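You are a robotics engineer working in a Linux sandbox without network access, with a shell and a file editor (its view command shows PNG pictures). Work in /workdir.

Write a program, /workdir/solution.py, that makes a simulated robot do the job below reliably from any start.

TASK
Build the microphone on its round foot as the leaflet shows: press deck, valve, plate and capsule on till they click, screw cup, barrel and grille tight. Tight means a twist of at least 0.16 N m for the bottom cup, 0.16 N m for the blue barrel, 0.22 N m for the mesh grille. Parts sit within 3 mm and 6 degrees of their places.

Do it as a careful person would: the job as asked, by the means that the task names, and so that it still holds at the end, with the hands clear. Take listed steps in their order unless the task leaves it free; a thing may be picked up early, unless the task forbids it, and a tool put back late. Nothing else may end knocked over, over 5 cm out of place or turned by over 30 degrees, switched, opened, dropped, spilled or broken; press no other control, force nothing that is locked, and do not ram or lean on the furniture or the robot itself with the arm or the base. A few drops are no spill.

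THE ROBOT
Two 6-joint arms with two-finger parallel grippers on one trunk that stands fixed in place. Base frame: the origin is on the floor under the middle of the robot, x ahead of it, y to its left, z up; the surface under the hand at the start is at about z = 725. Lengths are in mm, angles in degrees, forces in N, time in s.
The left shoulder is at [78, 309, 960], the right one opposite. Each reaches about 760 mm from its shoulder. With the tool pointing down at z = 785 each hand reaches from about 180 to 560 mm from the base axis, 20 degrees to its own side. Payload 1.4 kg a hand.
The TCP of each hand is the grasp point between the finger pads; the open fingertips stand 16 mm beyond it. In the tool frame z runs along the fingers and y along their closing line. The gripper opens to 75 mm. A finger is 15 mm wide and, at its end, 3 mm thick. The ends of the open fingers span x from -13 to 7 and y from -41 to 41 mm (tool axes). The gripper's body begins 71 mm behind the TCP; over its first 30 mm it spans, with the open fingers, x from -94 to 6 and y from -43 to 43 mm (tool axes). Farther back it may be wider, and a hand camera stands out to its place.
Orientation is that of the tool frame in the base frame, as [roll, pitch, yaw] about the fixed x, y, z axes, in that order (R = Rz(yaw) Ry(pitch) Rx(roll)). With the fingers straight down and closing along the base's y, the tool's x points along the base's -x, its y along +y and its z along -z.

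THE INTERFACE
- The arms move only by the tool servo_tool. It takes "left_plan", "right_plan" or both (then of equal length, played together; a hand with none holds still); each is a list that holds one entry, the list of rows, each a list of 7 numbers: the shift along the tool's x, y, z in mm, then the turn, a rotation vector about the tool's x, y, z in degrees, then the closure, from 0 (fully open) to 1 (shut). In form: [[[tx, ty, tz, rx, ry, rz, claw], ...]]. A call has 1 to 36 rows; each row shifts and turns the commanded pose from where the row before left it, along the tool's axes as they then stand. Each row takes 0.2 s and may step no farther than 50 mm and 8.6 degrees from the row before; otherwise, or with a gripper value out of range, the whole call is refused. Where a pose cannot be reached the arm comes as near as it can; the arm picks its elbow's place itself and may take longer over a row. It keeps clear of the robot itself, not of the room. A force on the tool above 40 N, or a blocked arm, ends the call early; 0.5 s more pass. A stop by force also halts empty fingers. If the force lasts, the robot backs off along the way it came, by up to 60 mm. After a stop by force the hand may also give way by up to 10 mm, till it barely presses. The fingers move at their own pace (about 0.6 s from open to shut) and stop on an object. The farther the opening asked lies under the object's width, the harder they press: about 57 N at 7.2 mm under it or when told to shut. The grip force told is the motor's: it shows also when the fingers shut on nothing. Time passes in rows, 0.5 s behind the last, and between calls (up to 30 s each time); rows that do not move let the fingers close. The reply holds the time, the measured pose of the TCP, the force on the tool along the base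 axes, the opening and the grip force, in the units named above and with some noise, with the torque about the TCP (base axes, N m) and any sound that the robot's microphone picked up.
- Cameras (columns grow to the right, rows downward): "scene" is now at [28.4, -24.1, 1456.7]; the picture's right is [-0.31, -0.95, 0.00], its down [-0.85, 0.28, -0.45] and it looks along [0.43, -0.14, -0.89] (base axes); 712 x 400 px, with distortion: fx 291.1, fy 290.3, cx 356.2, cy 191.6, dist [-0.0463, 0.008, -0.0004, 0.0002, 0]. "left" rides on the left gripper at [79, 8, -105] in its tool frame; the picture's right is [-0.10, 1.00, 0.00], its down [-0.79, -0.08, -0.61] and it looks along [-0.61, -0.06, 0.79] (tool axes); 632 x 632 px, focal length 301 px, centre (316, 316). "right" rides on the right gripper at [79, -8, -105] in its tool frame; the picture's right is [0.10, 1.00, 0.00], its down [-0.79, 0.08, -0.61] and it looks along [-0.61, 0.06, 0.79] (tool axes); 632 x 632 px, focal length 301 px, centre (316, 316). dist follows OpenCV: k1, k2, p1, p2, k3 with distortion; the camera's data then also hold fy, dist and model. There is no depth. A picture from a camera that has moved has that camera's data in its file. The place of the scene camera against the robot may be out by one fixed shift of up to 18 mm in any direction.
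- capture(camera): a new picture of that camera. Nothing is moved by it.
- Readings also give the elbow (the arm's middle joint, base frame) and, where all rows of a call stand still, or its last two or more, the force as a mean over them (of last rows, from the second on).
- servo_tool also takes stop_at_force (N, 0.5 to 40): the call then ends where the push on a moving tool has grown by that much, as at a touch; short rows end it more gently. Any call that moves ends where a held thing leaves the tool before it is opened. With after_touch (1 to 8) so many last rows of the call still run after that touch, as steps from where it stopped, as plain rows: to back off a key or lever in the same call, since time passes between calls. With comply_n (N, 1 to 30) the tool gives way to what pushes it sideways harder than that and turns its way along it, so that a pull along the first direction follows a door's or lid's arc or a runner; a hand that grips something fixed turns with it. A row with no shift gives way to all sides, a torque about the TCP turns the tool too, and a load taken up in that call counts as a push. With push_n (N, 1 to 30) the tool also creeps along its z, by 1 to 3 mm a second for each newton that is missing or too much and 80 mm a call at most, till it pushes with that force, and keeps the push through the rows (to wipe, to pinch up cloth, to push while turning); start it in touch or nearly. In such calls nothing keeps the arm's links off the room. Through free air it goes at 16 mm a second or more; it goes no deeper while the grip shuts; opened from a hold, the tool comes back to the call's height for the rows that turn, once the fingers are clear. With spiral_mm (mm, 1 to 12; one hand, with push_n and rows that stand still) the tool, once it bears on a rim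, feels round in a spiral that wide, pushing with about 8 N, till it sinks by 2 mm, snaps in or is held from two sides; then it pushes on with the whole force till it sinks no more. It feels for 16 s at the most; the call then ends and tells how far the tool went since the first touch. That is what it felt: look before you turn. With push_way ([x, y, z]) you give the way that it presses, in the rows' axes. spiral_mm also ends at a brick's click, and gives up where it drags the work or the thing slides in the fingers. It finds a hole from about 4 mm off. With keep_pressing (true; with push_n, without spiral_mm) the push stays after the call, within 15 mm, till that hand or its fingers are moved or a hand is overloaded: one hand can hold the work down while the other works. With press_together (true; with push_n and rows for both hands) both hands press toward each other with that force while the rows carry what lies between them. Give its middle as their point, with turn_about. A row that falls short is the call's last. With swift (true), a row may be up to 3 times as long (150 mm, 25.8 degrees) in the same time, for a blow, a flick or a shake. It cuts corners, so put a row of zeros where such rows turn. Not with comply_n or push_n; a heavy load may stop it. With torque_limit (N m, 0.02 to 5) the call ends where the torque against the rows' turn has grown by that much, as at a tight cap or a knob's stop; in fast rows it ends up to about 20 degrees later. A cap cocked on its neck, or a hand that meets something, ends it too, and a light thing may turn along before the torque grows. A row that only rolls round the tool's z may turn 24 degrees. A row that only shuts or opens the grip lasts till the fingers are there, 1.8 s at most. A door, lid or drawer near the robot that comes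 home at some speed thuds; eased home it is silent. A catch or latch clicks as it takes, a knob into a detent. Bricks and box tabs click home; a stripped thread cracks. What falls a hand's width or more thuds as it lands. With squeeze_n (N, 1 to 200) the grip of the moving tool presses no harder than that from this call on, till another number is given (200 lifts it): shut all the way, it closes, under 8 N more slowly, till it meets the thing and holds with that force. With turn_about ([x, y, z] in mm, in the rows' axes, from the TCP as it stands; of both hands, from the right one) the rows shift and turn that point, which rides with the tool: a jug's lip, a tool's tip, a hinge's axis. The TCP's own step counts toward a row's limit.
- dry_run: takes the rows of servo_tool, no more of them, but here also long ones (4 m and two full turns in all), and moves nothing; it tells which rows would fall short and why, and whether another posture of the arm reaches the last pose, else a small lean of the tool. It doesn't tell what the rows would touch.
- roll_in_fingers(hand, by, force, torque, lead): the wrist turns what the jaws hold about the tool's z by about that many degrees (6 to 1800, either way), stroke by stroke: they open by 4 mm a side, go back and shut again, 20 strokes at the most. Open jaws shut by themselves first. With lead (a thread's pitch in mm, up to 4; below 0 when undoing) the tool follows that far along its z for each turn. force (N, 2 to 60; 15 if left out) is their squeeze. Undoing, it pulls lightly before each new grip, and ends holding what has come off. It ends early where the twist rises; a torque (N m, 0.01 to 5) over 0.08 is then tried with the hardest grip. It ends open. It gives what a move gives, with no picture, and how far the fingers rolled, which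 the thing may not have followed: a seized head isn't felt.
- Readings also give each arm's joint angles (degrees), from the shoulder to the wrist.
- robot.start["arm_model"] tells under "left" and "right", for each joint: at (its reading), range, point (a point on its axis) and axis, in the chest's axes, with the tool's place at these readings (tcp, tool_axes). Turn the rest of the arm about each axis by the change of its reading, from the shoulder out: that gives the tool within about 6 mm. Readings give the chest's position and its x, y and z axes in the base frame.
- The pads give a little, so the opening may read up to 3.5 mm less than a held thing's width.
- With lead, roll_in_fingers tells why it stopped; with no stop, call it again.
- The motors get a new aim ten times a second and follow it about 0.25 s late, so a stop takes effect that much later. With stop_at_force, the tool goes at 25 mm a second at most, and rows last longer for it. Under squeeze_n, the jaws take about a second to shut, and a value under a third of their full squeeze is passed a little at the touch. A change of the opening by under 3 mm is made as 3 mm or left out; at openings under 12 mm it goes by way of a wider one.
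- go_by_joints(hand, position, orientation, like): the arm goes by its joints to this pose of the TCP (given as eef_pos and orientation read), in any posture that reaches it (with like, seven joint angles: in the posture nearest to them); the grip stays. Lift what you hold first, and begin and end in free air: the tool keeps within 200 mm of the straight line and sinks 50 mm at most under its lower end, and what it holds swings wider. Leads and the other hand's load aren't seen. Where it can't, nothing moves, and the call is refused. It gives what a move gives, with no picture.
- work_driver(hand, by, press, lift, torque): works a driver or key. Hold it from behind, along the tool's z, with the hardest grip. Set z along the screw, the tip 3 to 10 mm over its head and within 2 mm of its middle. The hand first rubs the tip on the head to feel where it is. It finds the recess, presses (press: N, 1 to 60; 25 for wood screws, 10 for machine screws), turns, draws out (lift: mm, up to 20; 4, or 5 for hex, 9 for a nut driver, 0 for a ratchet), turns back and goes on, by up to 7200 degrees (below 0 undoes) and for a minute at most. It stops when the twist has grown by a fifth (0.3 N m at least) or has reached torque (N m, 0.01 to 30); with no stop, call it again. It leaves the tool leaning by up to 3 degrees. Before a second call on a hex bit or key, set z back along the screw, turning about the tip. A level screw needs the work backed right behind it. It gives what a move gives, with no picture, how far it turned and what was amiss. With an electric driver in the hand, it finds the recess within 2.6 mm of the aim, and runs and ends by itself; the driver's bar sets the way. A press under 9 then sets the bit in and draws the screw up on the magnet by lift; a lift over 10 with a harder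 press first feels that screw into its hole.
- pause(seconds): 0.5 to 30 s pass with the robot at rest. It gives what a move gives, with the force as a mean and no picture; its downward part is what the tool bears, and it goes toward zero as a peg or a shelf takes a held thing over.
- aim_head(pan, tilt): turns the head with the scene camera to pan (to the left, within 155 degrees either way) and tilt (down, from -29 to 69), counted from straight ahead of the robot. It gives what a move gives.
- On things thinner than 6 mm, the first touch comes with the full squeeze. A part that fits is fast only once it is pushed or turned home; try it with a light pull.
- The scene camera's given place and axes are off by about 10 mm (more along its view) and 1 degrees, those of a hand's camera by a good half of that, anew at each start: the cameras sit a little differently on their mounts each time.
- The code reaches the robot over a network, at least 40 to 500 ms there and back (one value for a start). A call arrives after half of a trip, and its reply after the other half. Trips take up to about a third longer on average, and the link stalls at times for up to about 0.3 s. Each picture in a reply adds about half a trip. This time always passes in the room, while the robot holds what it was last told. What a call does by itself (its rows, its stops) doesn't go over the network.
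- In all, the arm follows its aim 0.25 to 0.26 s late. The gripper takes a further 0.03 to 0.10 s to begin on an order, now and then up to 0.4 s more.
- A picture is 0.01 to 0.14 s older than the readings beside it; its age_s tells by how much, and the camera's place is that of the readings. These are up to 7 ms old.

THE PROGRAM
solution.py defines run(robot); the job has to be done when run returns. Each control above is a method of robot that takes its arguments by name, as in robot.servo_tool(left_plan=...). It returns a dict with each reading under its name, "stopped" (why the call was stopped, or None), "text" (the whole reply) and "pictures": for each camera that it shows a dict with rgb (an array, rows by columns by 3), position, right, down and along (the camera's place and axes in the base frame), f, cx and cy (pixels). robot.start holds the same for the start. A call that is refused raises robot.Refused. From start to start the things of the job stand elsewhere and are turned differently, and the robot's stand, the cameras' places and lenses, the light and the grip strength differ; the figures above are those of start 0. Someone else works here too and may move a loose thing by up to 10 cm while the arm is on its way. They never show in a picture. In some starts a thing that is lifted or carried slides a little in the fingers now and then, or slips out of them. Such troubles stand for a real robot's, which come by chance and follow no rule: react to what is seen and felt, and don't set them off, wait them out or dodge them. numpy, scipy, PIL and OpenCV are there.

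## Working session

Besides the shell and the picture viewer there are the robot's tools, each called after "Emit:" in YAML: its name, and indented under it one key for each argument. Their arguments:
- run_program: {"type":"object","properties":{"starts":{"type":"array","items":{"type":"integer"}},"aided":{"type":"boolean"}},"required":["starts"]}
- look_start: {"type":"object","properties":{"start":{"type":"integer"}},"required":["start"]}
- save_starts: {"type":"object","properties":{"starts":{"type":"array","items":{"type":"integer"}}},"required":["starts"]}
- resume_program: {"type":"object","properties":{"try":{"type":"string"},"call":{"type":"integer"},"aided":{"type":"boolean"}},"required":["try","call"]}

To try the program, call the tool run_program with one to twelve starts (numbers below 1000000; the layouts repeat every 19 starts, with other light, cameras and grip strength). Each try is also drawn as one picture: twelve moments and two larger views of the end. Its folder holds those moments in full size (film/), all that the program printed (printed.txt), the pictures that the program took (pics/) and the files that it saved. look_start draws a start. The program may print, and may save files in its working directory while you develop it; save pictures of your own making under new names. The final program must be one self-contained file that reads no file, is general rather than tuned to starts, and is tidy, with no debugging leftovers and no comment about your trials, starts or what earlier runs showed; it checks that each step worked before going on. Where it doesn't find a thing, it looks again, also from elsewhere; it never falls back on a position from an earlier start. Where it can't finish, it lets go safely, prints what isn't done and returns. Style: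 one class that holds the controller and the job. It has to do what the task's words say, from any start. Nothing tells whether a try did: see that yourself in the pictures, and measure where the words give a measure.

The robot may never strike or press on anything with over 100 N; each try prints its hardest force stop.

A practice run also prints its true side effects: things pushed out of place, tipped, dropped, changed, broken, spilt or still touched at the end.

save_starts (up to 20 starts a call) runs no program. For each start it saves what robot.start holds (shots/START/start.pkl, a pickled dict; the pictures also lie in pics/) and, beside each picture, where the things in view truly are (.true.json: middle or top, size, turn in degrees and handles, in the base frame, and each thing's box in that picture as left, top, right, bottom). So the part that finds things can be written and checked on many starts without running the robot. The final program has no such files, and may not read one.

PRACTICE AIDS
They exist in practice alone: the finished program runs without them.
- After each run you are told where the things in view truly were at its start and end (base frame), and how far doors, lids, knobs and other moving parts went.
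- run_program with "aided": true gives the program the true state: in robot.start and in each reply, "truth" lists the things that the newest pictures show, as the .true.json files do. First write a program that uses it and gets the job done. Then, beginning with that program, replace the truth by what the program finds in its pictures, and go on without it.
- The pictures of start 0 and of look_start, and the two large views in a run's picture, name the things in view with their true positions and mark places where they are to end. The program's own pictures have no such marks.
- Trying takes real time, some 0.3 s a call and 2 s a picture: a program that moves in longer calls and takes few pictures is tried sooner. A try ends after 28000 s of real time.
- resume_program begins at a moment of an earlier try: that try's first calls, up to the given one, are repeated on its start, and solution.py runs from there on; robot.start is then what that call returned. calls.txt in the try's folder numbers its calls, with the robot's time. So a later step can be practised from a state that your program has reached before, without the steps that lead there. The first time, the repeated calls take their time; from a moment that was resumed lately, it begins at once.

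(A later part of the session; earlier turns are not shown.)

```bash
cd /workdir; cat src/n_move.py src/o_plan.py
```

```text
    # ------------------------------------------------------------ keeping clear

    def balls(self, hand, q, width):
        """The middles and radii of balls that cover the arm; the fingers' come first."""
        frames = [self.base(hand) @ T for T in link_frames(hand, q + self.bent(hand, q))]
        finger = FINGER_BALLS + [0, width / 2, 0, 0]
        local = np.vstack([finger, finger * [1, -1, 1, 1], HAND_BALLS])
        middles = [apply(frames[-1], local[:, :3])] + [apply(frames[k], np.array([p])) for k, p, _ in ARM_BALLS]
        return np.concatenate(middles, -2), np.r_[local[:, 3], [radius for _, _, radius in ARM_BALLS]]

    def room_at(self, points, skip=(), limit=85):
        """The distance of points from the table, its surroundings and all things that aren't held."""
        room = np.minimum(points[..., 2] - TABLE_Z, shape_distance(SURROUNDINGS, points, limit))
        low, high = points.reshape(-1, 3).min(0), points.reshape(-1, 3).max(0)
        for name, thing in self.things.items():
            if name in skip or thing.holder in HANDS or thing.lost:
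                continue
            middle = self.middle(name)
            if length(middle - middle.clip(low, high)) < limit + thing.radius:
                distance = shape_distance(thing.shape, apply(inv(self.pose(name)), points), limit)
                room = np.minimum(room, distance - 1.5 * (name != "board"))
        return room

    def clearance(self, hand, q, width, skip=(), carried=None):
        """How far the arm, and points that ride on the tool, are from all obstacles at each posture."""
        room, reachable = np.full(q.shape[:-1], -50.0), joint_room(q) > 3
        if reachable.any():
            middles, radii = self.balls(hand, q[reachable], width)
            if carried is not None:
                middles = np.concatenate([middles, apply(self.tool(hand, q[reachable]), carried)], -2)
                radii = np.r_[radii, np.zeros(len(carried))]
            room[reachable] = np.minimum((self.room_at(middles, skip) - radii).min(-1), 30)
        return room

    def apart(self, hand, q, other_q):
        """How near the arm comes to the other arm, at each of its postures."""
        own, own_radii = self.balls(hand, q, 75)
        other, other_radii = self.balls(OTHER[hand], other_q, 75)
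        distances = length(own[..., None, :] - other.reshape(-1, 3)) - own_radii[:, None]
        return (distances - np.resize(other_radii, distances.shape[-1])).min((-1, -2))

    def route(self, hand, goal, width):
        """A short path of postures to the goal; it goes round the other arm only while that holds something."""
        arm, other = self.arms[hand], self.arms[OTHER[hand]]
        carried = apply(self.things[arm.held].pose, self.things[arm.held].skin) if arm.held else None
        random = np.random.default_rng(0)
        lift = np.array([0, -1, 0.2, 0.5, 0, 0])
        choices = [np.array([arm.q, goal])]
        for k in range(400):
            shares = [[0.5], [0, 1], [0.2, 0.8]][k % 3]
            vias = [arm.q + share * (goal - arm.q) + lift * random.uniform(0, 35)
                    + random.normal(0, [1, 1, 1.2, 1.5, 0.5, 1]) * random.uniform(0, 18) for share in shares]
            choices.append(np.array([arm.q, *np.clip(vias, LIMITS[0] + 6, LIMITS[1] - 6), goal]))
        choices.sort(key=lambda corners: length(np.diff(corners, axis=0) * [1, 1, 1, 0.7, 0.5, 0.3]).sum())
        best, best_margin = None, -np.inf
        for corners in choices:
            path = fill(corners, 3)
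            room = self.clearance(hand, path, width, carried=carried)
            if other.held:
                room = np.minimum(room, self.apart(hand, path, other.q) - ARMS_APART + 22)
            gone = np.cumsum(np.r_[0, length(np.diff(self.tool(hand, path)[:, :3, 3], axis=0))])
            wanted = np.minimum(np.minimum(room[0] + gone / 6, room[-1] + (gone[-1] - gone) / 6) - 2, 22)
            if (room - wanted).min() > best_margin:
                best, best_margin = path, (room - wanted).min()
            if best_margin >= 0:
                break
        if best_margin < -8:
            raise RuntimeError(f"the {hand} hand finds no clear way")
        return best

    # ------------------------------------------------------------ moving

    def send(self, hand, aims, still=0, **options):
        """Leads the commanded pose through joint aims; False if the robot stopped or fell short."""
        arm, rows = self.arms[hand], []
        poses = forward(hand, np.vstack([arm.aim, *aims]))
        for start, end in zip(poses, poses[1:]):
            step = gap(start, end) / [1, 1, 1, RAD, RAD, RAD]
            n = int(max(length(step[:3]) / 49.5, length(step[3:]) / 8.5)) + 1
            rows += [[*(step.reshape(2, 3) @ T[:3, :3] / n).ravel().tolist(), arm.closure]
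                     for T in blend(start, end, np.arange(n) / n)]
        rows += [[0, 0, 0, 0, 0, 0, arm.closure]] * still
        arm.aim = aims[-1] if len(aims) else arm.aim
        for k in range(0, len(rows), 36):
            self.read(self.robot.servo_tool(**{hand + "_plan": [rows[k:k + 36]]}, **options))
            if self.reply["stopped"] or "out of reach" in self.reply["text"]:
                arm.aim, arm.way, arm.in_step = arm.q, np.zeros(6), False
                return False
        return True

    def get_in_step(self, hand):
        """Rows only change the commanded pose, so after a stop it is set outright, in free air."""
        arm = self.arms[hand]
        aim = arm.q + self.lead(hand, arm.q, np.zeros(6))
        T = forward(hand, aim)
        angles = Rotation.from_matrix(T[:3, :3]).as_euler("xyz", degrees=True)
        try:
            self.read(self.robot.go_by_joints(hand=hand, position=T[:3, 3].tolist(), orientation=angles.tolist(),
                                              like=self.reply[hand + "_joint angles"]))
        except self.robot.Refused:
            return
        arm.aim, arm.way, arm.in_step = aim, np.zeros(6), True

    def lead(self, hand, q, way):
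        """How far the aim has to lead the soft joints to bear the load and to keep them sliding a way."""
        arm = self.arms[hand]
        bearing = joint_torques(hand, q, arm.load_point, UP * arm.load) / STIFFNESS
        friction = FRICTION + 0.13 * np.abs(bearing) * (arm.load > 0)
        return bearing + friction * way + np.eye(6)[1] * (0.013 * max(q[1], 0) * way[1] - 0.28)

    def follow(self, hand, path, still=0, smoothly=True, loads=None, **options):
        """Moves along postures; smoothly keeps what the aims stand off their usual lead at the start."""
        arm, aims, last = self.arms[hand], [], self.arms[hand].q
        bias = (arm.aim - arm.q - self.lead(hand, arm.q, arm.way)).clip(-0.4, 0.4) * smoothly
        for k, q in enumerate(path):
            moves = np.abs(q - last) > 0.1
            arm.way, last = np.where(moves, np.sign(q - last), arm.way), np.where(moves, q, last)
            arm.load, bias = arm.load if loads is None else loads[k], bias * np.where(moves, 0.5, 1)
            aims.append(q + bias + self.lead(hand, q, arm.way))
        return self.send(hand, aims, still, **options)

    def make_way(self, hand, path):
        """Sends the other arm to its rest if it stands in the way."""
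        other = OTHER[hand]
        if not self.arms[other].held and self.apart(hand, path[::2], self.arms[other].q).min() < ARMS_APART:
            self.follow(other, paced(other, self.route(other, REST[other], self.arms[other].width), 45))

    def travel(self, hand, goal, opening=None):
        """Goes to a posture through free air, with the other arm out of the way."""
        arm = self.arms[hand]
        if not arm.in_step:
            self.get_in_step(hand)
        path = self.route(hand, goal, max(arm.width, opening or 0))
        self.make_way(hand, path)
        if opening is not None:
            arm.closure = 1 - opening / 75
        return self.follow(hand, paced(hand, path, 45), still=2, smoothly=False)

    def line(self, hand, T, step=20, still=2, **options):
        """Moves the tool straight to a pose, in rows of about a step."""
        start = self.tool(hand)
        n = int(max(length(gap(start, T)[:3]) / 5, length(gap(start, T)[3:]) / RAD / 2)) + 2
        path = self.joints_for(hand, blend(start, T, np.linspace(0, 1, n)))
        path = path[np.minimum.accumulate(joint_room(path)) > 1]
        return len(path) > 1 and self.follow(hand, paced(hand, path, step), still, **options)

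    def step_joints(self, hand, steps, rows=1):
        """Turns some joints a little; the others stay stuck in their friction."""
        arm = self.arms[hand]
        way = np.where(steps != 0, np.sign(steps), arm.way)
        slack, arm.way = 0.9 * (self.lead(hand, arm.q, way) - self.lead(hand, arm.q, arm.way)), way
        return self.send(hand, [arm.aim + slack + steps * (k + 1) / rows for k in range(rows)], still=2)

    def corrections(self, hand, T, point, dipping):
        """The joint steps toward a pose, sparing the jerky joints, and how far off the point is without them.

        When dipping, the shoulder's step is still to come, and what it will make good isn't counted."""
        here = self.tool(hand)
        about = adjoint(frame(p=-apply(here, point)))
        weights = np.r_[1, 1, 1 if dipping else 0.7, 1.1 / RAD, 1.1 / RAD, 0.8 / RAD]
        slopes = weights[:, None] * (about @ twists(hand, self.arms[hand].q).T * RAD)
        miss = weights * np.r_[apply(T - here, point), gap(here, T)[3:]]
        options = []
        for used in np.ndindex(2, 2, 2):
            used = np.r_[used, 1, 1, 1] + np.eye(6)[1] * dipping > 0
            steps = np.linalg.lstsq(slopes * used, miss, rcond=1e-3)[0] * used
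            options.append((length(miss - slopes @ steps) ** 2 + JERKINESS ** 2 @ used, steps))
        steps = min(options, key=lambda option: option[0])[1]
        left = miss - slopes[:, 1] * steps[1] * dipping
        return steps, max(length(left[:3]), length(left[3:]) / 2.5)

    def settle(self, hand, T, within, point=np.zeros(3), tries=6, dipping=False):
        """Brings a point of the tool to where it would be at the pose; gives the steps that are left."""
        for k in range(tries + 1):
            steps, miss = self.corrections(hand, T, point, dipping)
            if k == tries or miss < within * (1 + k / 8):
                return steps
            steps[1] *= not dipping
            self.step_joints(hand, 0.9 * steps.clip(-3, 3) * (np.abs(steps) > [0.1, 0.1, 0.1, 0.07, 0.1, 0.5]))

    def dip(self, hand, T, point, beyond):
        """Lines up from just above a pose, then comes down on it by the shoulder alone, which keeps the line."""
        step = self.settle(hand, T, 0.45, point, 8, dipping=True)[1]
        reach = length((T[:3, 3] - SHOULDERS[hand])[:2])
        return self.step_joints(hand, np.eye(6)[1] * max(step + beyond / reach / RAD, 0.1), rows=3)

    def grip(self, hand, opening, squeeze=200):
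        self.arms[hand].closure = float(np.clip(1 - opening / 75, 0, 1))
        self.send(hand, [], still=1, squeeze_n=squeeze)
        return self.arms[hand].width

    # ------------------------------------------------------------ choosing grasps and places

    def strain(self, hand, tools, width, heights, skip=(), least=0.9):
        """How awkward it is to come down to each tool pose; infinite where it can't be done."""
        result = np.full(len(tools), np.inf)
        q = self.joints_for(hand, rise(np.array(heights, float))[:, None] @ tools)
        k = np.flatnonzero(joint_room(q).min(0) > 3)
        if len(k):
            q = q[:, k]
            room = self.clearance(hand, q, width, skip)
            tight = 2 * (3 - room[0]).clip(0) + (12 - room[-1]).clip(0)
            result[k] = np.where(room.min(0) > least, tight, np.inf) + (
                length(tools[k, :2, 3] - SHOULDERS[hand][:2]) / 25 + (15 - joint_room(q).min(0)).clip(0)
                + np.abs(q[0, :, 4]) / 12 + np.abs(q[0, :, 5]) / 25)
        return result

    def picks(self, name, pose):
        """The ways in which a hand can pinch a part at a pose, best first."""
        part, found = PARTS[name], []
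        first = heading(pose[2, :3]) if name in ROUND or name == "deck" else 0
        spins = {"card": [0, 180], "capsule": [90, 270]}.get(name, first + np.arange(0, 360, 15))
        kinds = np.array([(rank, *grip, slant, angle) for rank, grip in enumerate(part.grips)
                          for slant in np.arange(-135, 136, 7.5) for angle in spins])
        rank, height, depth, slant, angle = kinds.T
        grasps = spin(angle) @ rise(height) @ frame(turn("y", -slant) @ DOWN) @ rise(-depth)
        tools = pose @ grasps
        steep, slope = lean(-tools[:, :3, 2]), np.abs(lean(tools[:, :3, 1]) - 90)
        for hand in HANDS:
            k = np.flatnonzero((steep < 62) & (slope < 25))
            for cramped, spare in enumerate((22, 14, 9)):
                opening = min(75, part.width + spare)
                cost = self.strain(hand, tools[k], opening, (0, 10, 25, 55))
                cost += 4 * rank[k] + steep[k] / 6 + slope[k] / 2 + 5 * cramped
                found += [Record(hand=hand, grasp=grasps[i], kind=(hand, rank[i], slant[i]), slant=slant[i],
                                 opening=opening, cost=c) for i, c in zip(k, cost) if c < np.inf]
                k = k[cost == np.inf]
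        return sorted(found, key=lambda pick: pick.cost)

    def place_of(self, name):
        """Where a part is on the stack, or is going to be."""
        if name in self.fitted:
            return self.pose(name)
        return self.place_of(PARTS[name].on) @ frame(p=PARTS[name].seat) if PARTS[name].on else frame(p=self.site)

    def seats(self, name):
        """The poses that a part may take on the stack."""
        turns = np.arange(0, 360, 180 if name == "card" else 10)
        return self.place_of(PARTS[name].on) @ frame(p=PARTS[name].seat) @ spin(turns)

    def seat_strain(self, name, hand, grasp, least=0.9):
        part, tools = PARTS[name], self.seats(name) @ grasp
        return self.strain(hand, tools, part.width + 8, (0, part.entry, part.over + 15), (name,), least)

    def free_spots(self, name):
        """Points on the bare table in front of the board where a part has room."""
        radius = self.things[name].radius
        spots = np.mgrid[230:480:20, -340:341:20, TABLE_Z:TABLE_Z + 1].reshape(3, -1).T
        front = apply(inv(self.things["board"].pose), spots)[:, 0] < -150 - PARTS[name].width / 2 - 12
        spots = spots[front & (length(spots[:, :2] - self.site[:2]) > WORK_ROOM + radius)]
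        room = np.min([length((spots - self.middle(n))[:, :2]) - t.radius for n, t in self.things.items()
                       if n not in (name, "board") and not t.lost], 0) - radius
        return spots[room > 15], (45 - room[room > 15]).clip(0) / 3

    def plan(self, name, just_aside=False):
        """The best next move for a part: a pick, and where to put it down if it can't be fitted from there."""
        part = PARTS[name]
        picks = self.picks(name, self.pose(name))
        kinds = list({pick.kind: pick for pick in reversed(picks)}.values())
        kinds.sort(key=lambda pick: pick.cost)
        ready = [] if just_aside else [pick for pick in (kinds if name != "card" else picks)
                                       if abs(pick.slant) <= part.slant][:24]
        for pick in ready:
            pick.total = pick.cost + self.seat_strain(name, pick.hand, pick.grasp).min() + abs(pick.slant) / 10
        if ready and min(pick.total for pick in ready) < np.inf:
            return min(ready, key=lambda pick: pick.total), None
        return self.staging(name, kinds)

    def staging(self, name, picks):
        """A pick, and a pose on the table from which the part is better taken again."""
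        part, (spots, crowding) = PARTS[name], self.free_spots(name)
        top = rise(part.grips[0][0] + part.grips[0][1]) @ frame(DOWN)
        upright = (frame(p=spots)[:, None] @ spin(np.arange(0, 360, 20))).reshape(-1, 4, 4)
        after = np.min([self.strain(hand, upright @ top, part.width + 14, (5, 55), (name,)).reshape(len(spots), -1).min(1)
                        + min(self.seat_strain(name, hand, top).min(), 90) for hand in HANDS], 0) + crowding
        options = []
        if name != "valve" and name != "capsule":
            k = np.repeat(after <= np.sort(after)[:60].max(initial=0), 18)
            for pick in [pick for pick in picks if abs(pick.slant) <= 75][:14]:
                cost = self.strain(pick.hand, upright[k] @ pick.grasp, min(75, part.width + 14), (0, 25, 55), (name,))
                cost += np.repeat(after, 18)[k] + pick.cost + abs(pick.slant) / 10
                options.append((cost.min(initial=np.inf), pick, upright[k][cost.argmin()] if len(cost) else None))
        if options and min(cost for cost, _, _ in options) < np.inf:
            return min(options, key=lambda option: option[0])[1:]
        return self.laying(name, picks, spots, crowding)

    def laying(self, name, picks, spots, crowding):
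        """A pick, and a pose in which the part lies so that a hand can turn it upright."""
        thing, options = self.things[name], []
        axis = self.pose(name)[:3, 2]
        flat = swing(axis, unit(axis * [1, 1, 0] + [1e-6, 0, 0]) - UP * (0.14 * (name == "capsule")))
        lying = frame(flat @ self.pose(name)[:3, :3]) @ frame(p=-thing.middle)
        lying = rise(-apply(lying, thing.skin)[:, 2].min()) @ lying
        poses = (frame(p=spots)[:, None] @ spin(np.arange(0, 360, 30)) @ lying).reshape(-1, 4, 4)
        for pick in picks[:6]:
            cost = self.strain(pick.hand, poses @ pick.grasp, pick.opening, (0, 25, 55), (name,))
            cost += np.repeat(crowding, 12) + pick.cost
            for way in range(12):
                k = 12 * cost[way::12].argmin() + way
                options += [(cost[k], pick, poses[k])] * int(cost[k] < np.inf)
        best, kept = None, thing.pose
        for cost, pick, pose in sorted(options, key=lambda option: option[0])[:24]:
            thing.pose = pose
            cost += min((p.cost for p in self.picks(name, pose) if abs(p.slant) <= 52.5), default=200)
            if best is None or cost < best[0]:
                best = cost, pick, pose
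        thing.pose = kept
        if best is None:
            raise RuntimeError(f"no hand can take the {name}")
        return best[1:]
```

```bash
cd /workdir; cat src/p_hand.py src/r_job.py; cat /tmp/j_mech.py
```

```text
    # ------------------------------------------------------------ taking and putting down

    def look(self, hand, *names):
        """Takes a picture and learns from the things near by; gives those of the names that it doesn't confirm."""
        view = self.photograph(hand)
        eye = self.camera(view)[:3, 3]
        self.observe(view, hand)
        others = [n for n, t in self.things.items() if n not in (*names, "board") and not (t.lost or t.holder)]
        for name in sorted(others, key=lambda n: length(self.middle(n) - eye))[:3]:
            self.observe(view, name, least=0.45)
        return [name for name in names if not self.observe(view, name)]

    def loosen(self, name, shift, angle):
        """Allows for a thing to have slid on its support, or between the fingers."""
        thing = self.things[name]
        if thing.holder in HANDS:
            to_thing = adjoint(inv(thing.pose))
            self.add_doubt(name, to_thing @ spread(shift * np.array([1, 0.1, 1]), angle * np.array([0.2, 1, 0.3])) @ to_thing.T)
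        else:
            self.add_doubt(name, level_spread(self.pose(name), thing.middle, [shift, shift, 0], [0, 0, angle]))

    def sight(self, hand, name):
        """Makes sure that a loose thing is where it is thought to be."""
        self.loosen(name, 2, 2)
        if self.look(hand, name):
            self.things[name].lost = True
            raise RuntimeError(f"the {name} isn't where it was")

    def pinch(self, name, pick):
        hand, arm, part = pick.hand, self.arms[pick.hand], PARTS[name]
        self.travel(hand, self.joints_for(hand, rise(55) @ self.pose(name) @ pick.grasp), pick.opening)
        self.sight(hand, name)
        self.line(hand, rise(20) @ self.pose(name) @ pick.grasp)
        self.sight(hand, name)
        self.line(hand, rise(5) @ self.pose(name) @ pick.grasp, step=12)
        self.settle(hand, rise(4) @ self.pose(name) @ pick.grasp, 2, tries=2)
        self.line(hand, self.pose(name) @ pick.grasp, step=4)
        self.settle(hand, self.pose(name) @ pick.grasp, 1)
        off = gap(np.eye(4), inv(self.tool(hand)) @ self.pose(name) @ pick.grasp)
        width = self.grip(hand, 0, part.squeeze)
        if not part.width - 5 < width < part.width + 3:
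            self.let_go(hand, pick.opening)
            raise RuntimeError(f"the fingers missed the {name}")
        self.set_thing(name, nudge(off * [1, 0, 1, 0, 1, 0]) @ inv(pick.grasp), np.zeros((6, 6)), hand)
        self.loosen(name, 1.5, 2)
        arm.held, arm.held_width = name, width

    def take(self, name, pick):
        self.pinch(name, pick)
        self.line(pick.hand, rise(55) @ self.tool(pick.hand))
        self.check_hold(pick.hand)

    def check_hold(self, hand):
        arm = self.arms[hand]
        name = arm.held
        self.loosen(name, 2, 3)
        if self.look(hand, name) or abs(arm.width - arm.held_width) > 3:
            raise RuntimeError(f"the {name} slipped")

    def lean_on(self, hand, force, point=(0, 0, 0)):
        """Changes the downward force that the tool exerts at a point."""
        arm = self.arms[hand]
        before, unloaded = self.lead(hand, arm.q, arm.way), self.lead(hand, arm.q, 0 * arm.way)
        arm.load, arm.load_point = -force, point
        change = self.lead(hand, arm.q, 0 * arm.way) - unloaded
        arm.way = np.where(np.abs(change) > 0.2, np.sign(change), arm.way)
        change = self.lead(hand, arm.q, arm.way) - before
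        n = int(np.abs(change).max() / 2) + 1
        return not change.any() or self.send(hand, [arm.aim + change * (k + 1) / n for k in range(n)])

    def let_go(self, hand, opening, height=45):
        """Opens the fingers and lifts them clear."""
        self.arms[hand].held = None
        self.grip(hand, opening)
        self.line(hand, rise(height) @ self.tool(hand))

    def put_down(self, name, pose):
        hand, thing = self.things[name].holder, self.things[name]
        self.travel(hand, self.joints_for(hand, rise(40) @ pose @ inv(thing.pose)))
        self.check_hold(hand)
        self.line(hand, rise(8) @ pose @ inv(thing.pose))
        self.settle(hand, rise(7) @ pose @ inv(thing.pose), 2.5, tries=2)
        self.line(hand, rise(-4) @ pose @ inv(thing.pose), step=5)
        self.leave(name, pose)

    def leave(self, name, pose, doubt=2):
        """Lets go of a thing that has come to rest on the table about as meant."""
        hand, thing = self.things[name].holder, self.things[name]
        rest = frame(p=(self.middle(name) - apply(pose, thing.middle)) * [1, 1, 0]) @ pose
        self.set_thing(name, rest, level_spread(rest, thing.middle, [doubt, doubt, 0.1], [0.1, 0.1, 3]))
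        self.let_go(hand, min(75, PARTS[name].width + 16))
        self.sight(hand, name)

    # ------------------------------------------------------------ fitting parts

    def watch(self, hand, target, work):
        """Puts an idle hand where its camera sees a point from the side, clear of the other arm's postures."""
        arm, worker = self.arms[hand], OTHER[hand]
        toward = heading(target - SHOULDERS[hand])
        q = np.random.default_rng(0).uniform([toward - 70, -50, -30, -60, -75, -105], [toward + 70, 60, 75, 78, 75, 105],
                                             (40000, 6))
        q = np.vstack([arm.q, q[joint_room(q) > 8]])
        cameras = self.base(hand) @ forward(hand, q + arm.errors[1]) @ MOUNTS[hand]
        rays, own_ray = target - cameras[:, :3, 3], target - apply(self.tool(worker, work[0]), MOUNTS[worker][:3, 3])
        aside = lean(rays, cameras[:, :3, 2])
        cost = (length(rays) / 15 + (np.abs(lean(rays) - 100) - 10).clip(0) / 4 + np.abs(q - arm.q).max(1) / 25
                + 6 * np.cos((heading(rays) - heading(own_ray)) * RAD) ** 2 + (aside - 25).clip(0) / 3)
        cost[0] -= 3
        order = np.flatnonzero((aside < 38) & (length(rays) < 400) & (length(rays) > 150))
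        order = order[np.argsort(cost[order])]
        for group in np.array_split(order, len(order) // 60 + 1):
            group = group[self.apart(hand, q[group], work) > ARMS_APART]
            for k in group[self.clearance(hand, q[group], 75) > 25]:
                eye = cameras[k, :3, 3]
                probes = target + 28 * unit((eye - target) * [1, 1, 0]) + np.outer([-15, 0, 12], UP)
                hands = (inv(self.tool(hand, q[k])), 75), (inv(self.tool(worker, work[0])), self.arms[worker].width)
                if not any(hidden(gripper(width), apply(T, probes), apply(T, eye)).any() for T, width in hands):
                    return k == 0 or self.travel(hand, q[k], 75)
        return self.travel(hand, REST[hand], 75)

    def look_at_work(self, name):
        """Measures a part against the stack with both cameras."""
        missing = [self.look(hand, *self.fitted, name) for hand in HANDS]
        return set(missing[0]) & set(missing[1])

    def seat(self, name):
        """The seat that is nearest to the part's present pose."""
        seats = self.seats(name)
        seat = seats[(seats[:, :3, 0] @ self.pose(name)[:3, 0]).argmax()]
        return seat if name == "card" else seat @ spin(heading((inv(seat) @ self.pose(name))[:3, 0]))

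    def tool_at_seat(self, name, height):
        return self.seat(name) @ rise(height) @ inv(self.things[name].pose)

    def work_postures(self, name):
        """The easiest seat for the held part, the stroke that a screw has from there, and the arm's postures."""
        part, thing = PARTS[name], self.things[name]
        seats, strains = self.seats(name), self.seat_strain(name, thing.holder, inv(thing.pose), -3)
        for reach in range(STROKE // 10 if part.joint == "screw" else 0, -1, -1):
            costs = np.max([np.roll(strains, k) for k in range(reach + 1)], 0)
            if costs.min() < np.inf:
                seat, heights = seats[costs.argmin()], np.array([part.entry + 4, part.over + 15, 0])
                poses = np.r_[seat @ rise(heights), seat @ spin(np.linspace(-10 * reach, 0, reach // 3, endpoint=False))]
                return seat, 10 * reach, self.joints_for(thing.holder, poses @ inv(thing.pose))
        raise RuntimeError(f"the {thing.holder} hand can't reach the seat of the {name}")

    def height(self, name):
        """How far a part is above its seat."""
        return (inv(self.seat(name)) @ self.pose(name))[2, 3]

    def bring(self, name):
        """Brings the held part over its seat, with the other hand's camera looking on."""
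        part, thing, hand = PARTS[name], self.things[name], self.things[name].holder
        seat, stroke, work = self.work_postures(name)
        self.travel(hand, work[1])
        self.watch(OTHER[hand], apply(seat, UP * part.entry), work)
        self.loosen(name, 2, 3)
        self.loosen("foot", 2, 0)
        if part.over > part.entry + 8:
            self.look_at_work(name)
            self.line(hand, self.tool_at_seat(name, part.over + 5))
            self.look_at_work(name)
            self.settle(hand, self.tool_at_seat(name, part.over + 4), 1, thing.pose[:3, 3])
        return stroke

    def enter(self, name):
        """Lowers the held part into its fit, trying a little to each side if it comes down on a rim."""
        part, thing, hand = PARTS[name], self.things[name], self.things[name].holder
        for shift in PECKS:
            self.look_at_work(name)
            self.line(hand, self.tool_at_seat(name, part.entry + 4), step=10)
            self.look_at_work(name)
            self.dip(hand, frame(p=shift) @ self.tool_at_seat(name, part.entry), thing.pose[:3, 3], 2.5)
            self.line(hand, self.tool_at_seat(name, part.entry - 9), step=3)
            if self.height(name) > part.entry - 3:
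                self.wiggle(hand)
            if self.height(name) < part.entry - 3:
                return
            self.line(hand, self.tool_at_seat(name, part.entry + 8), step=10)
        raise RuntimeError(f"the {name} doesn't go in")

    def wiggle(self, hand):
        """Rocks the wrist gently all round."""
        arm, angles = self.arms[hand], np.arange(16) * np.pi / 4
        middle = arm.aim - self.lead(hand, arm.q, arm.way) + self.lead(hand, arm.q, arm.way * [1, 1, 1, 0, 0, 1])
        circle = np.c_[np.zeros((16, 3)), np.cos(angles), 1.2 * np.sin(angles), 0 * angles]
        arm.way = arm.way * [1, 1, 1, 0, 0, 1]
        self.send(hand, [*(middle + circle * np.sin(np.linspace(0.6, 2.6, 16))[:, None] * 1.5), middle], still=1)

    def lower(self, name, height):
        """Slides a part that has entered down to a height over its seat, and leans on it lightly."""
        hand = self.things[name].holder
        self.line(hand, self.tool_at_seat(name, min(height, self.height(name) - 1)), step=6)
        self.lean_on(hand, 3, self.things[name].pose[:3, 3])
        self.wiggle(hand)

    def press(self, name):
        """Presses harder and harder till the part clicks."""
        hand = self.things[name].holder
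        for force in np.arange(7, PARTS[name].push + 1, 3):
            going = self.lean_on(hand, force, self.things[name].pose[:3, 3])
            if not going or self.clicked:
                break

    def screw(self, name, stroke):
        """Turns the held part stroke by stroke till it is tight."""
        part, thing, hand = PARTS[name], self.things[name], self.things[name].holder
        axis, grasp, turned = self.seat(name), inv(thing.pose), 0
        angles = np.r_[2, np.arange(7.5, stroke + 1, 7.5)]
        while turned < 2200:
            self.lean_on(hand, 4, thing.pose[:3, 3])
            start = self.tool(hand)
            path = self.joints_for(hand, axis @ spin(-angles) @ rise(self.height(name)) @ grasp)
            loose = self.follow(hand, path, still=1, torque_limit=part.twist)
            turned += heading((inv(start) @ self.tool(hand))[:3, 0]) % 360
            self.stroke_done(name, turned)
            if not loose:
                return
            self.lean_on(hand, 0)
            self.grip(hand, part.width + 12)
            raised = rise(max(part.thread - PITCH * turned / 360, 0)) @ grasp
            self.follow(hand, self.joints_for(hand, axis @ spin(-np.r_[angles[-2::-1], 0]) @ raised), still=2)
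            self.settle(hand, axis @ raised, 1.2, tries=3)
            self.grip(hand, 0)
        raise RuntimeError(f"the {name} doesn't get tight")

    def stroke_done(self, name, turned):
        pass

    def release(self, name):
        """Leaves a part on the stack and measures how it sits there."""
        part, hand = PARTS[name], self.things[name].holder
        self.lean_on(hand, 0)
        pose = inv(self.pose("foot")) @ self.pose(name)
        self.grip(hand, part.width + 12)
        self.set_thing(name, pose, spread([0.7, 0.7, 2], [1.5, 1.5, 3]), "foot")
        self.let_go(hand, part.width + 12, 25)
        self.look_at_work(name)

    def fit(self, name):
        part, thing = PARTS[name], self.things[name]
        stroke = self.bring(name)
        self.clicked = False
        self.enter(name)
        self.lower(name, part.thread)
        if part.joint == "screw":
            self.screw(name, stroke)
        elif part.joint == "click":
            if lean(-self.tool(thing.holder)[:3, 2]) > 20:
                self.release(name)
                self.pinch(name, min(self.picks(name, self.pose(name)), key=lambda pick: pick.cost + abs(pick.slant)))
            self.press(name)
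        self.release(name)

    # ------------------------------------------------------------ the job

    def survey(self):
        """Pictures of the whole table from both hands."""
        views = []
        for hand, side in zip(HANDS, (1, -1)):
            for x, y, tilt in SURVEY:
                self.travel(hand, inverse(hand, tool_pose(hand, (x, side * y, 900), tilt=tilt)), 75)
                views.append(self.photograph(hand))
        return views

    def choose_site(self):
        """A place for the foot that both hands reach, with few parts in the way; gives those parts."""
        sites = np.mgrid[265:311:5, -70:1:10, TABLE_Z:TABLE_Z + 1].reshape(3, -1).T
        sites = sites[apply(inv(self.pose("board")), sites)[:, 0] < -150 - 62 - 18]
        names = list(PARTS)[1:]
        near = np.array([length((sites - self.middle(n))[:, :2]) < WORK_ROOM + self.things[n].radius for n in names])
        k = (near.sum(0) + length(sites[:, :2] - (285, -30)) / 40).argmin()
        self.site = sites[k]
        return [name for name, close in zip(names, near[:, k]) if close]

    def place_foot(self):
        """Carries the foot to the site in one sweep: its weight bends the arm so far that a halt counts as blocked."""
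        poses, options = frame(p=self.site) @ spin(np.arange(0, 360, 15)), []
        for pick in self.picks("foot", self.pose("foot"))[:40]:
            costs = self.strain(pick.hand, poses @ pick.grasp, 42, (0, 25, 55), ("foot",)) + pick.cost
            options.append((costs.min(), pick, poses[costs.argmin()]))
        _, pick, pose = min(options, key=lambda option: option[0])
        hand = pick.hand
        self.pinch("foot", pick)
        down = self.joints_for(hand, rise(np.array([30.0, 19, 10, 4, 0, -2, -3, -3])) @ pose @ pick.grasp)
        across = self.route(hand, down[0], self.arms[hand].width)
        self.make_way(hand, np.r_[across, down])
        path = np.r_[[across[0]] * 2, paced(hand, across, 30)[:-1], down]
        self.follow(hand, path, still=2, loads=FOOT_WEIGHT * np.r_[0.35, 0.7, np.ones(len(path) - 5), 0.7, 0.3, 0])
        self.leave("foot", pose, doubt=5)
        self.fitted.append("foot")

    def fetch(self, name):
        """Takes a part so that it can be fitted, putting it down for a new grasp where need be."""
        for _ in range(4):
            pick, place = self.plan(name)
            self.take(name, pick)
            if place is None:
                return
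            self.put_down(name, place)
        raise RuntimeError(f"no hand gets a good hold of the {name}")

    def move_aside(self, name):
        pick, place = self.plan(name, just_aside=True)
        self.take(name, pick)
        self.put_down(name, place)
def job(b):
    if not STATE:
        views = b.survey(); b.find_board(views); b.init_from_truth(views); b.mark('surveyed')
        for n in b.choose_site(): b.move_aside(n); b.tr(n)
        print('site', b.site); b.place_foot(); b.tr('foot'); b.mark('foot')
    for name in list(PARTS)[1:]:
        if name in b.fitted: continue
        if b.things[name].holder not in HANDS: b.fetch(name); b.tr(name); b.mark(name + '_held')
        b.fit(name); b.fitted.append(name); b.mark(name + '_done')
```

```bash
cd /workdir; cat dev/tail.py dev/build.py dev/lib.py dev/ed.py; ls dev runs | head -120
```

```text
# ================================================================ development only
import pickle, time, zlib, base64, traceback
np.set_printoptions(precision=2, suppress=True, linewidth=220)
STD = {'stopped', 'text', 'time', 'chest position', 'chest axes', 'head pan, tilt', 'truth', 'pictures', 'taken', 'stops so far'}
FULL={'foot':'round microphone foot','cup':'bottom cup','transformer':'copper transformer','deck':'valve deck','valve':'slim glass valve','barrel':'blue barrel','plate':'capsule plate','capsule':'gold capsule','ring':'red trim ring','grille':'mesh grille','windscreen':'yellow windscreen','card':'green circuit card','board':'microphone parts board'}
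HEIGHT=dict(foot=49,cup=28,transformer=22,deck=30,valve=42,barrel=108,plate=23,capsule=40,ring=9,grille=66,windscreen=54,card=60,board=24)
STATE = None


class Rec:
    def __init__(s, r):
        s.r = r; s.start = r.start; s.Refused = r.Refused; s.log = [('start', {}, r.start, None)]
        s.truth = {t['name']: t for t in r.start.get('truth', [])}; s.b = None; s.base = 0; s.marks = {}; s.t = r.start.get('time', 0)
    def n(s): return s.base + len(s.log) - 1
    def __getattr__(s, n):
        def f(**k):
            st = s.b.dump(n == 'capture') if s.b else None
            o = getattr(s.r, n)(**k); s.log.append((n, k, o, st)); s.t = o.get('time', s.t)
            for t in o.get('truth', []): s.truth[t['name']] = t
            ex = {a: b for a, b in o.items() if a not in STD and not a.startswith(('left_', 'right_')) and 'joints allow' not in a}
            if ex or o['stopped']: print('   !', s.n(), n, o.get('time'), o['stopped'], ex)
            return o
        return f
    def save(s):
        pickle.dump(s.log, open('log.pkl', 'wb')); pickle.dump(s.marks, open('marks.pkl', 'wb'))


class Dev(MicrophoneBuilder):
    def dump(s, full=True):
        import copy
        d = dict(arms={h: dict(vars(a)) for h, a in s.arms.items()})
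        if full:
            d.update(cov=s.cov, things={n: dict({k: v for k, v in vars(t).items() if k not in ('shape', 'skin', 'middle', 'radius', 'height')}) for n, t in s.things.items()},
                     rest={k: v for k, v in vars(s).items() if k not in ('robot', 'arms', 'things', 'cov', 'reply', 'views')})
        return copy.deepcopy(d)
    def load(s, d):
        for h, a in d['arms'].items(): vars(s.arms[h]).update(a)
        s.cov = d['cov'].copy(); s.things = {n: Record(**t, **vars(model(SHAPES[n]))) for n, t in d['things'].items()}; vars(s).update(d['rest'])
    def mark(s, tag):
        r = s.robot; r.marks[tag] = dict(s.dump(), call=r.n(), reply={k: v for k, v in s.reply.items() if k not in ('pictures', 'arm_model')}, truth=dict(r.truth))
        print(f'== {tag} call {r.n()} t {r.t}')
    def true_pose(s, n):
        t = s.robot.truth[FULL[n]]
        R = turn('z', t['yaw'] + (90 if n == 'board' else 0)) @ turn('x', t['tilt'])
        if n == 'barrel' and t['tilt'] > 60: R = turn('z', t['yaw']) @ turn('y', 90)
        return frame(R, t['centre']) @ rise(-HEIGHT[n] / 2)
    def init_from_truth(s, views):
        off = s.things['board'].pose @ inv(s.true_pose('board'))
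        print('board', gap(s.true_pose('board'), s.things['board'].pose)[:3])
        for n in PARTS:
            if FULL[n] not in s.robot.truth: print('NO TRUTH', n); continue
            T = off @ s.true_pose(n)
            s.set_thing(n, T, level_spread(T, UP * HEIGHT[n] / 2, [3, 3, .7], [.5, .5, 3] if T[2, 2] > .99 else 3))
        for v in views:
            s.revisit(v)
            for n in PARTS:
                if n in s.things and length(s.middle(n) - s.camera(v)[:3, 3]) < 380: MicrophoneBuilder.observe(s, v, n, .4)
        for h in HANDS: s.fade_drift(h, 0)
    def tr(s, *names):
        for n in names:
            t = s.robot.truth.get(FULL[n])
            if t: print('   truth', n, t['centre'], 'yaw', t['yaw'], 'tilt', t['tilt'], t['foot_top_z'], {k: v for k, v in t.items() if k not in ('name', 'centre', 'yaw', 'tilt', 'foot_top_z', 'size', 'box')}, '| est', apply(s.pose(n), UP * HEIGHT[n] / 2), 'tilt %.1f' % lean(s.pose(n)[:3, 2]))
    def rel(s, n, tag=''):
        X = inv(s.seat(n)) @ s.pose(n); h = s.things[n].holder
        print('   rel', tag, n, X[:3, 3], 'tilt', X[:2, 2] / RAD, 't', s.robot.t, *(['F', s.arms[h].force, s.reply[h + '_torque'], 'w', s.arms[h].width] if h in HANDS else []))
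    def observe(s, view, name, *a, **k):
        X0 = inv(s.camera(view)) @ s.pose(name) if name not in HANDS else None
        r = MicrophoneBuilder.observe(s, view, name, *a, **k)
        if r is not None and hasattr(view, 'notes'):
            d = length(apply(inv(s.camera(view)) @ s.pose(name) - X0, s.things[name].middle)) if X0 is not None else 0
            view.notes.append(f"{name[:5]} {view.last.score:.2f}/{view.last.surprise:.0f}/{d:.1f}{'' if r else '!'}")
        return r
    def photograph(s, hand):
        v = MicrophoneBuilder.photograph(s, hand); v.notes = s.robot.notes = []; return v
    def look(s, hand, *names, **k):
        r = MicrophoneBuilder.look(s, hand, *names, **k)
        print('   look', s.robot.n(), hand[0], ' '.join(s.robot.notes)); return r
    def settle(s, hand, T, within, point=np.zeros(3), tries=6, dipping=False):
        n = s.robot.n(); m0 = s.corrections(hand, T, point, dipping)[1]; r = MicrophoneBuilder.settle(s, hand, T, within, point, tries, dipping)
        print(f'   settle {hand[0]} {s.robot.n() - n} calls miss {m0:.2f} -> {s.corrections(hand, T, point, dipping)[1]:.2f}', apply(T - s.tool(hand), point), 't', s.robot.t); return r
    def held(s, tag, hand):
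        if s.arms[hand].held in PARTS and s.arms[hand].held != 'foot' and 'foot' in s.fitted: s.rel(s.arms[hand].held, tag)
    def dip(s, hand, *a): r = MicrophoneBuilder.dip(s, hand, *a); s.held('dipped', hand); return r
    def wiggle(s, hand): s.held('pre-wiggle', hand); MicrophoneBuilder.wiggle(s, hand); s.held('wiggled', hand)
    def enter(s, name): MicrophoneBuilder.enter(s, name); s.rel(name, 'entered')
    def lean_on(s, hand, f, *a):
        r = MicrophoneBuilder.lean_on(s, hand, f, *a)
        if f > 5: s.held(f'lean {f}', hand)
        return r
    def stroke_done(s, name, turned):
        s.rel(name, f'stroke {turned:.0f}'); s.robot.capture(camera=OTHER[s.things[name].holder]); s.tr(name, 'foot')
    def release(s, name): MicrophoneBuilder.release(s, name); s.rel(name, 'left'); s.tr(name, 'foot')
    def grip(s, hand, *a, **k):
        r = MicrophoneBuilder.grip(s, hand, *a, **k); print('   grip', hand[0], a, r, s.reply[hand + '_gripper_force'], 't', s.robot.t); return r
    def plan(s, name, *a, **k):
        t = time.process_time(); p, to = MicrophoneBuilder.plan(s, name, *a, **k); X = s.pose(name) @ p.grasp
        print(f'   plan {name} {time.process_time() - t:.1f}s {p.hand} rank {p.kind[1]:.0f} slant {p.slant:.0f} steep {lean(-X[:3, 2]):.0f} open {p.opening:.0f} cost {p.cost:.0f}',
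              'fit' if to is None else f'-> {"up" if to[2, 2] > .9 else "LIE"} {to[0, 3]:.0f},{to[1, 3]:.0f}')
        return p, to
    def watch(s, hand, target, *a, **k):
        t = time.process_time(); r = MicrophoneBuilder.watch(s, hand, target, *a, **k); ray = target - apply(s.tool(hand), MOUNTS[hand][:3, 3])
        print(f'   watch {hand} {r} {time.process_time() - t:.1f}s dist {length(ray):.0f} slope {lean(ray) - 90:.0f} bearing {heading(ray):.0f} q', s.arms[hand].q); return r


def run(robot):
    robot = Rec(robot)
    try:
        if STATE:
            d = pickle.loads(zlib.decompress(base64.b64decode(STATE)))
            robot.start = dict(d['reply']); robot.base = d['call']; robot.truth = dict(d['truth']); robot.t = d['reply']['time']
        b = Dev(robot)
        if STATE: b.load(d)
        robot.b = b
        job(b)
    except Exception:
        traceback.print_exc(file=__import__('sys').stdout)
    finally:
        robot.save()

"""build.py final | build.py JOBFILE [RUN MARK]"""
import sys,glob,pickle,zlib,base64
src=''.join(open(f).read() for f in sorted(glob.glob('/workdir/src/[a-y]_*.py')))
if sys.argv[1]=='final': src+=open('/workdir/src/z_run.py').read()
else:
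    tail=open('/workdir/dev/tail.py').read()
    if len(sys.argv)>2:
        d=pickle.load(open(glob.glob(f'/workdir/runs/{sys.argv[2]}*/marks.pkl')[0],'rb'))[sys.argv[3]]
        tail=tail.replace('STATE = None','STATE = '+repr(base64.b64encode(zlib.compress(pickle.dumps(d))).decode())); print('resume at call',d['call'])
    src+=tail+open(sys.argv[1]).read()
open('/workdir/solution.py','w').write(src); compile(src,'solution.py','exec'); print('built',src.count('\n'),'lines')
"""loads the sources into one namespace for offline work"""
import glob,pickle,sys,time
from PIL import Image
_src=''.join(open(_f).read() for _f in sorted(glob.glob('/workdir/src/[a-y]_*.py')))
import os; _p=f'/tmp/all{os.getpid()%7}.py'; open(_p,'w').write(_src); exec(compile(_src,_p,'exec'))
np.set_printoptions(precision=2, suppress=True, linewidth=200)
def sheet(ims,n,path='/tmp/a.png'):
    ims=list(ims)
    while len(ims)%n: ims.append(np.zeros_like(ims[0]))
    Image.fromarray(np.vstack([np.hstack(ims[i:i+n]) for i in range(0,len(ims),n)])).save(path)
def zoom(v,items,c,r,out=400,gamma=0.7,text='',blockers=()):
    z=out/(2*r); o=np.array(c)-r
    M=np.array([[z,0,(.5-o[0])*z-.5],[0,z,(.5-o[1])*z-.5]])
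    im=cv2.warpAffine((255*(v.rgb/255.)**gamma).astype(np.uint8),M,(out,out),flags=cv2.INTER_CUBIC)
    for k,(sh,T) in enumerate(items):
        P,D,W=visible_edges(v,sh,T,[b for j,b in enumerate(items) if j!=k]+list(blockers))
        for u in (project(v,apply(T,P))-o+.5)*z-.5:
            if 0<=u[0]<out-1 and 0<=u[1]<out-1: im[int(u[1]+.5):int(u[1]+.5)+1+(z>3),int(u[0]+.5):int(u[0]+.5)+1+(z>3)]=[(255,0,255),(0,255,0),(0,255,255)][k%3]
    im=np.ascontiguousarray(im[::-1,::-1])
    if text: cv2.putText(im,text,(3,14),0,.45,(0,0,0),3); cv2.putText(im,text,(3,14),0,.45,(255,255,0),1)
    return im
def view_of(pic): return make_view(pic['rgb'],pic['f'],np.array([pic['cx'],pic['cy']])-.5)
def read_pose(r,h): return frame(Rotation.from_euler('xyz',r[h+'_orientation'],degrees=True).as_matrix(),r[h+'_eef_pos'])
FULL={'foot':'round microphone foot','cup':'bottom cup','transformer':'copper transformer','deck':'valve deck','valve':'slim glass valve','barrel':'blue barrel','plate':'capsule plate','capsule':'gold capsule','ring':'red trim ring','grille':'mesh grille','windscreen':'yellow windscreen','card':'green circuit card','board':'microphone parts board'}
HEIGHT=dict(foot=49,cup=28,transformer=22,deck=30,valve=42,barrel=108,plate=23,capsule=40,ring=9,grille=66,windscreen=54,card=60,board=24)
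import json
def truth_of(s):
    d={}
    for c in ['scene','left','right']:
        for t in json.load(open(f'/workdir/shots/{s}/pics/000_{c}.true.json'))['things']: d.setdefault(t['name'],t)
    return {n:d[f] for n,f in FULL.items() if f in d}
def true_pose(n,t):
    R=turn('z',t['yaw']+(90 if n in('board','barrel') else 0))@turn('x',t['tilt'])
    return frame(R,t['centre'])@rise(-HEIGHT[n]/2)
def survey_of(s,cls=None):
    f=sorted(glob.glob(f'/workdir/runs/0[01][0-9]_start{s}/log.pkl')); f=[x for x in f if x.split('/')[-2][:3] in('008','009','010')][0]
    L=pickle.load(open(f,'rb'))
    class R: start=L[0][2]
    b=(cls or MicrophoneBuilder)(R); views=[]; T={}
    for n,k,o,st in L:
        for t in o.get('truth',[]): T[t['name']]=t
        if n=='capture': views.append(b.view_of(k['camera'],o['pictures'][k['camera']]))
        else: b.read(o)
        if len(views)==8: break
    return b,views,{n:T[f] for n,f in FULL.items() if f in T}
def true_pose2(n,t):
    if n=='barrel' and t['tilt']>60: return frame(turn('z',t['yaw'])@turn('y',90),t['centre'])@rise(-54)
    return true_pose(n,t)
SURV=[s for s in range(19) if glob.glob(f'/workdir/runs/008_start{s}')+glob.glob(f'/workdir/runs/009_start{s}')+glob.glob(f'/workdir/runs/010_start{s}')]
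def plot(series,w=300,h=300,title='',lim=None,dots=False):
    im=np.full((h,w,3),255,np.uint8); P=np.vstack(series); lo,hi=(P.min(0),P.max(0)) if lim is None else map(np.array,lim)
    f=lambda p:((np.array(p)-lo)/(hi-lo+1e-9)*[w-20,-(h-20)]+[10,h-10])
    for a in (0,1):
        st=10**np.floor(np.log10((hi-lo)[a]+1e-9)); st=st/2 if (hi-lo)[a]/st<3 else st
        for v in np.arange(np.ceil(lo[a]/st)*st,hi[a]+1e-9,st):
            p0,p1=lo.astype(float).copy(),hi.astype(float).copy(); p0[a]=p1[a]=v
            cv2.line(im,tuple(f(p0).astype(int)),tuple(f(p1).astype(int)),(215,215,215),1); cv2.putText(im,f'{v:g}'[:5],tuple((f(p0)+[1,-1]).astype(int)),0,.3,(90,90,90),1)
    C=[(255,0,0),(0,150,0),(0,0,255),(200,120,0),(200,0,200),(0,170,170),(0,0,0),(130,130,130),(120,60,0),(100,100,255)]
    for k,s in enumerate(series):
        if dots:
            for p in f(s): cv2.circle(im,tuple(p.astype(int)),2,C[k%10],-1)
        else: cv2.polylines(im,[(f(s)*16).astype(np.int32)],False,C[k%10],1,cv2.LINE_AA,4)
    cv2.putText(im,title,(30,12),0,.42,(0,0,0),1); return im
def sub(f,a,b):
    f='/workdir/src/'+f if '/' not in f else f
    s=open(f).read(); assert a in s,(f,a); assert s.count(a)==1,('ambiguous',f,a); open(f,'w').write(s.replace(a,b,1))
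def between(f,a,z,b):
    f='/workdir/src/'+f if '/' not in f else f
    s=open(f).read(); i=s.index(a); j=s.index(z,i) if z else len(s); open(f,'w').write(s[:i]+b+s[j:])
dev:
ba.py
base0.py
base1.py
build.py
ed.py
exp1.py
fake.py
lib.py
off.py
p_head.py
shapes.py
tail.py
vis.py
viz.py

runs:
002_start0
003_start0
004_start0
005_start0
006_start0
007_start0
008_start0
008_start12
008_start3
008_start7
009_start1
009_start10
009_start11
009_start13
009_start14
009_start15
009_start2
009_start4
009_start5
009_start6
009_start8
009_start9
010_start0
010_start13
010_start5
010_start8
011_start16
011_start17
011_start18
012_start16
012_start17
012_start18
013_start16
013_start17
014_start0
014_start12
014_start17
014_start6
015_start0
015_start11
015_start14
015_start5
015_start6
015_start8
```

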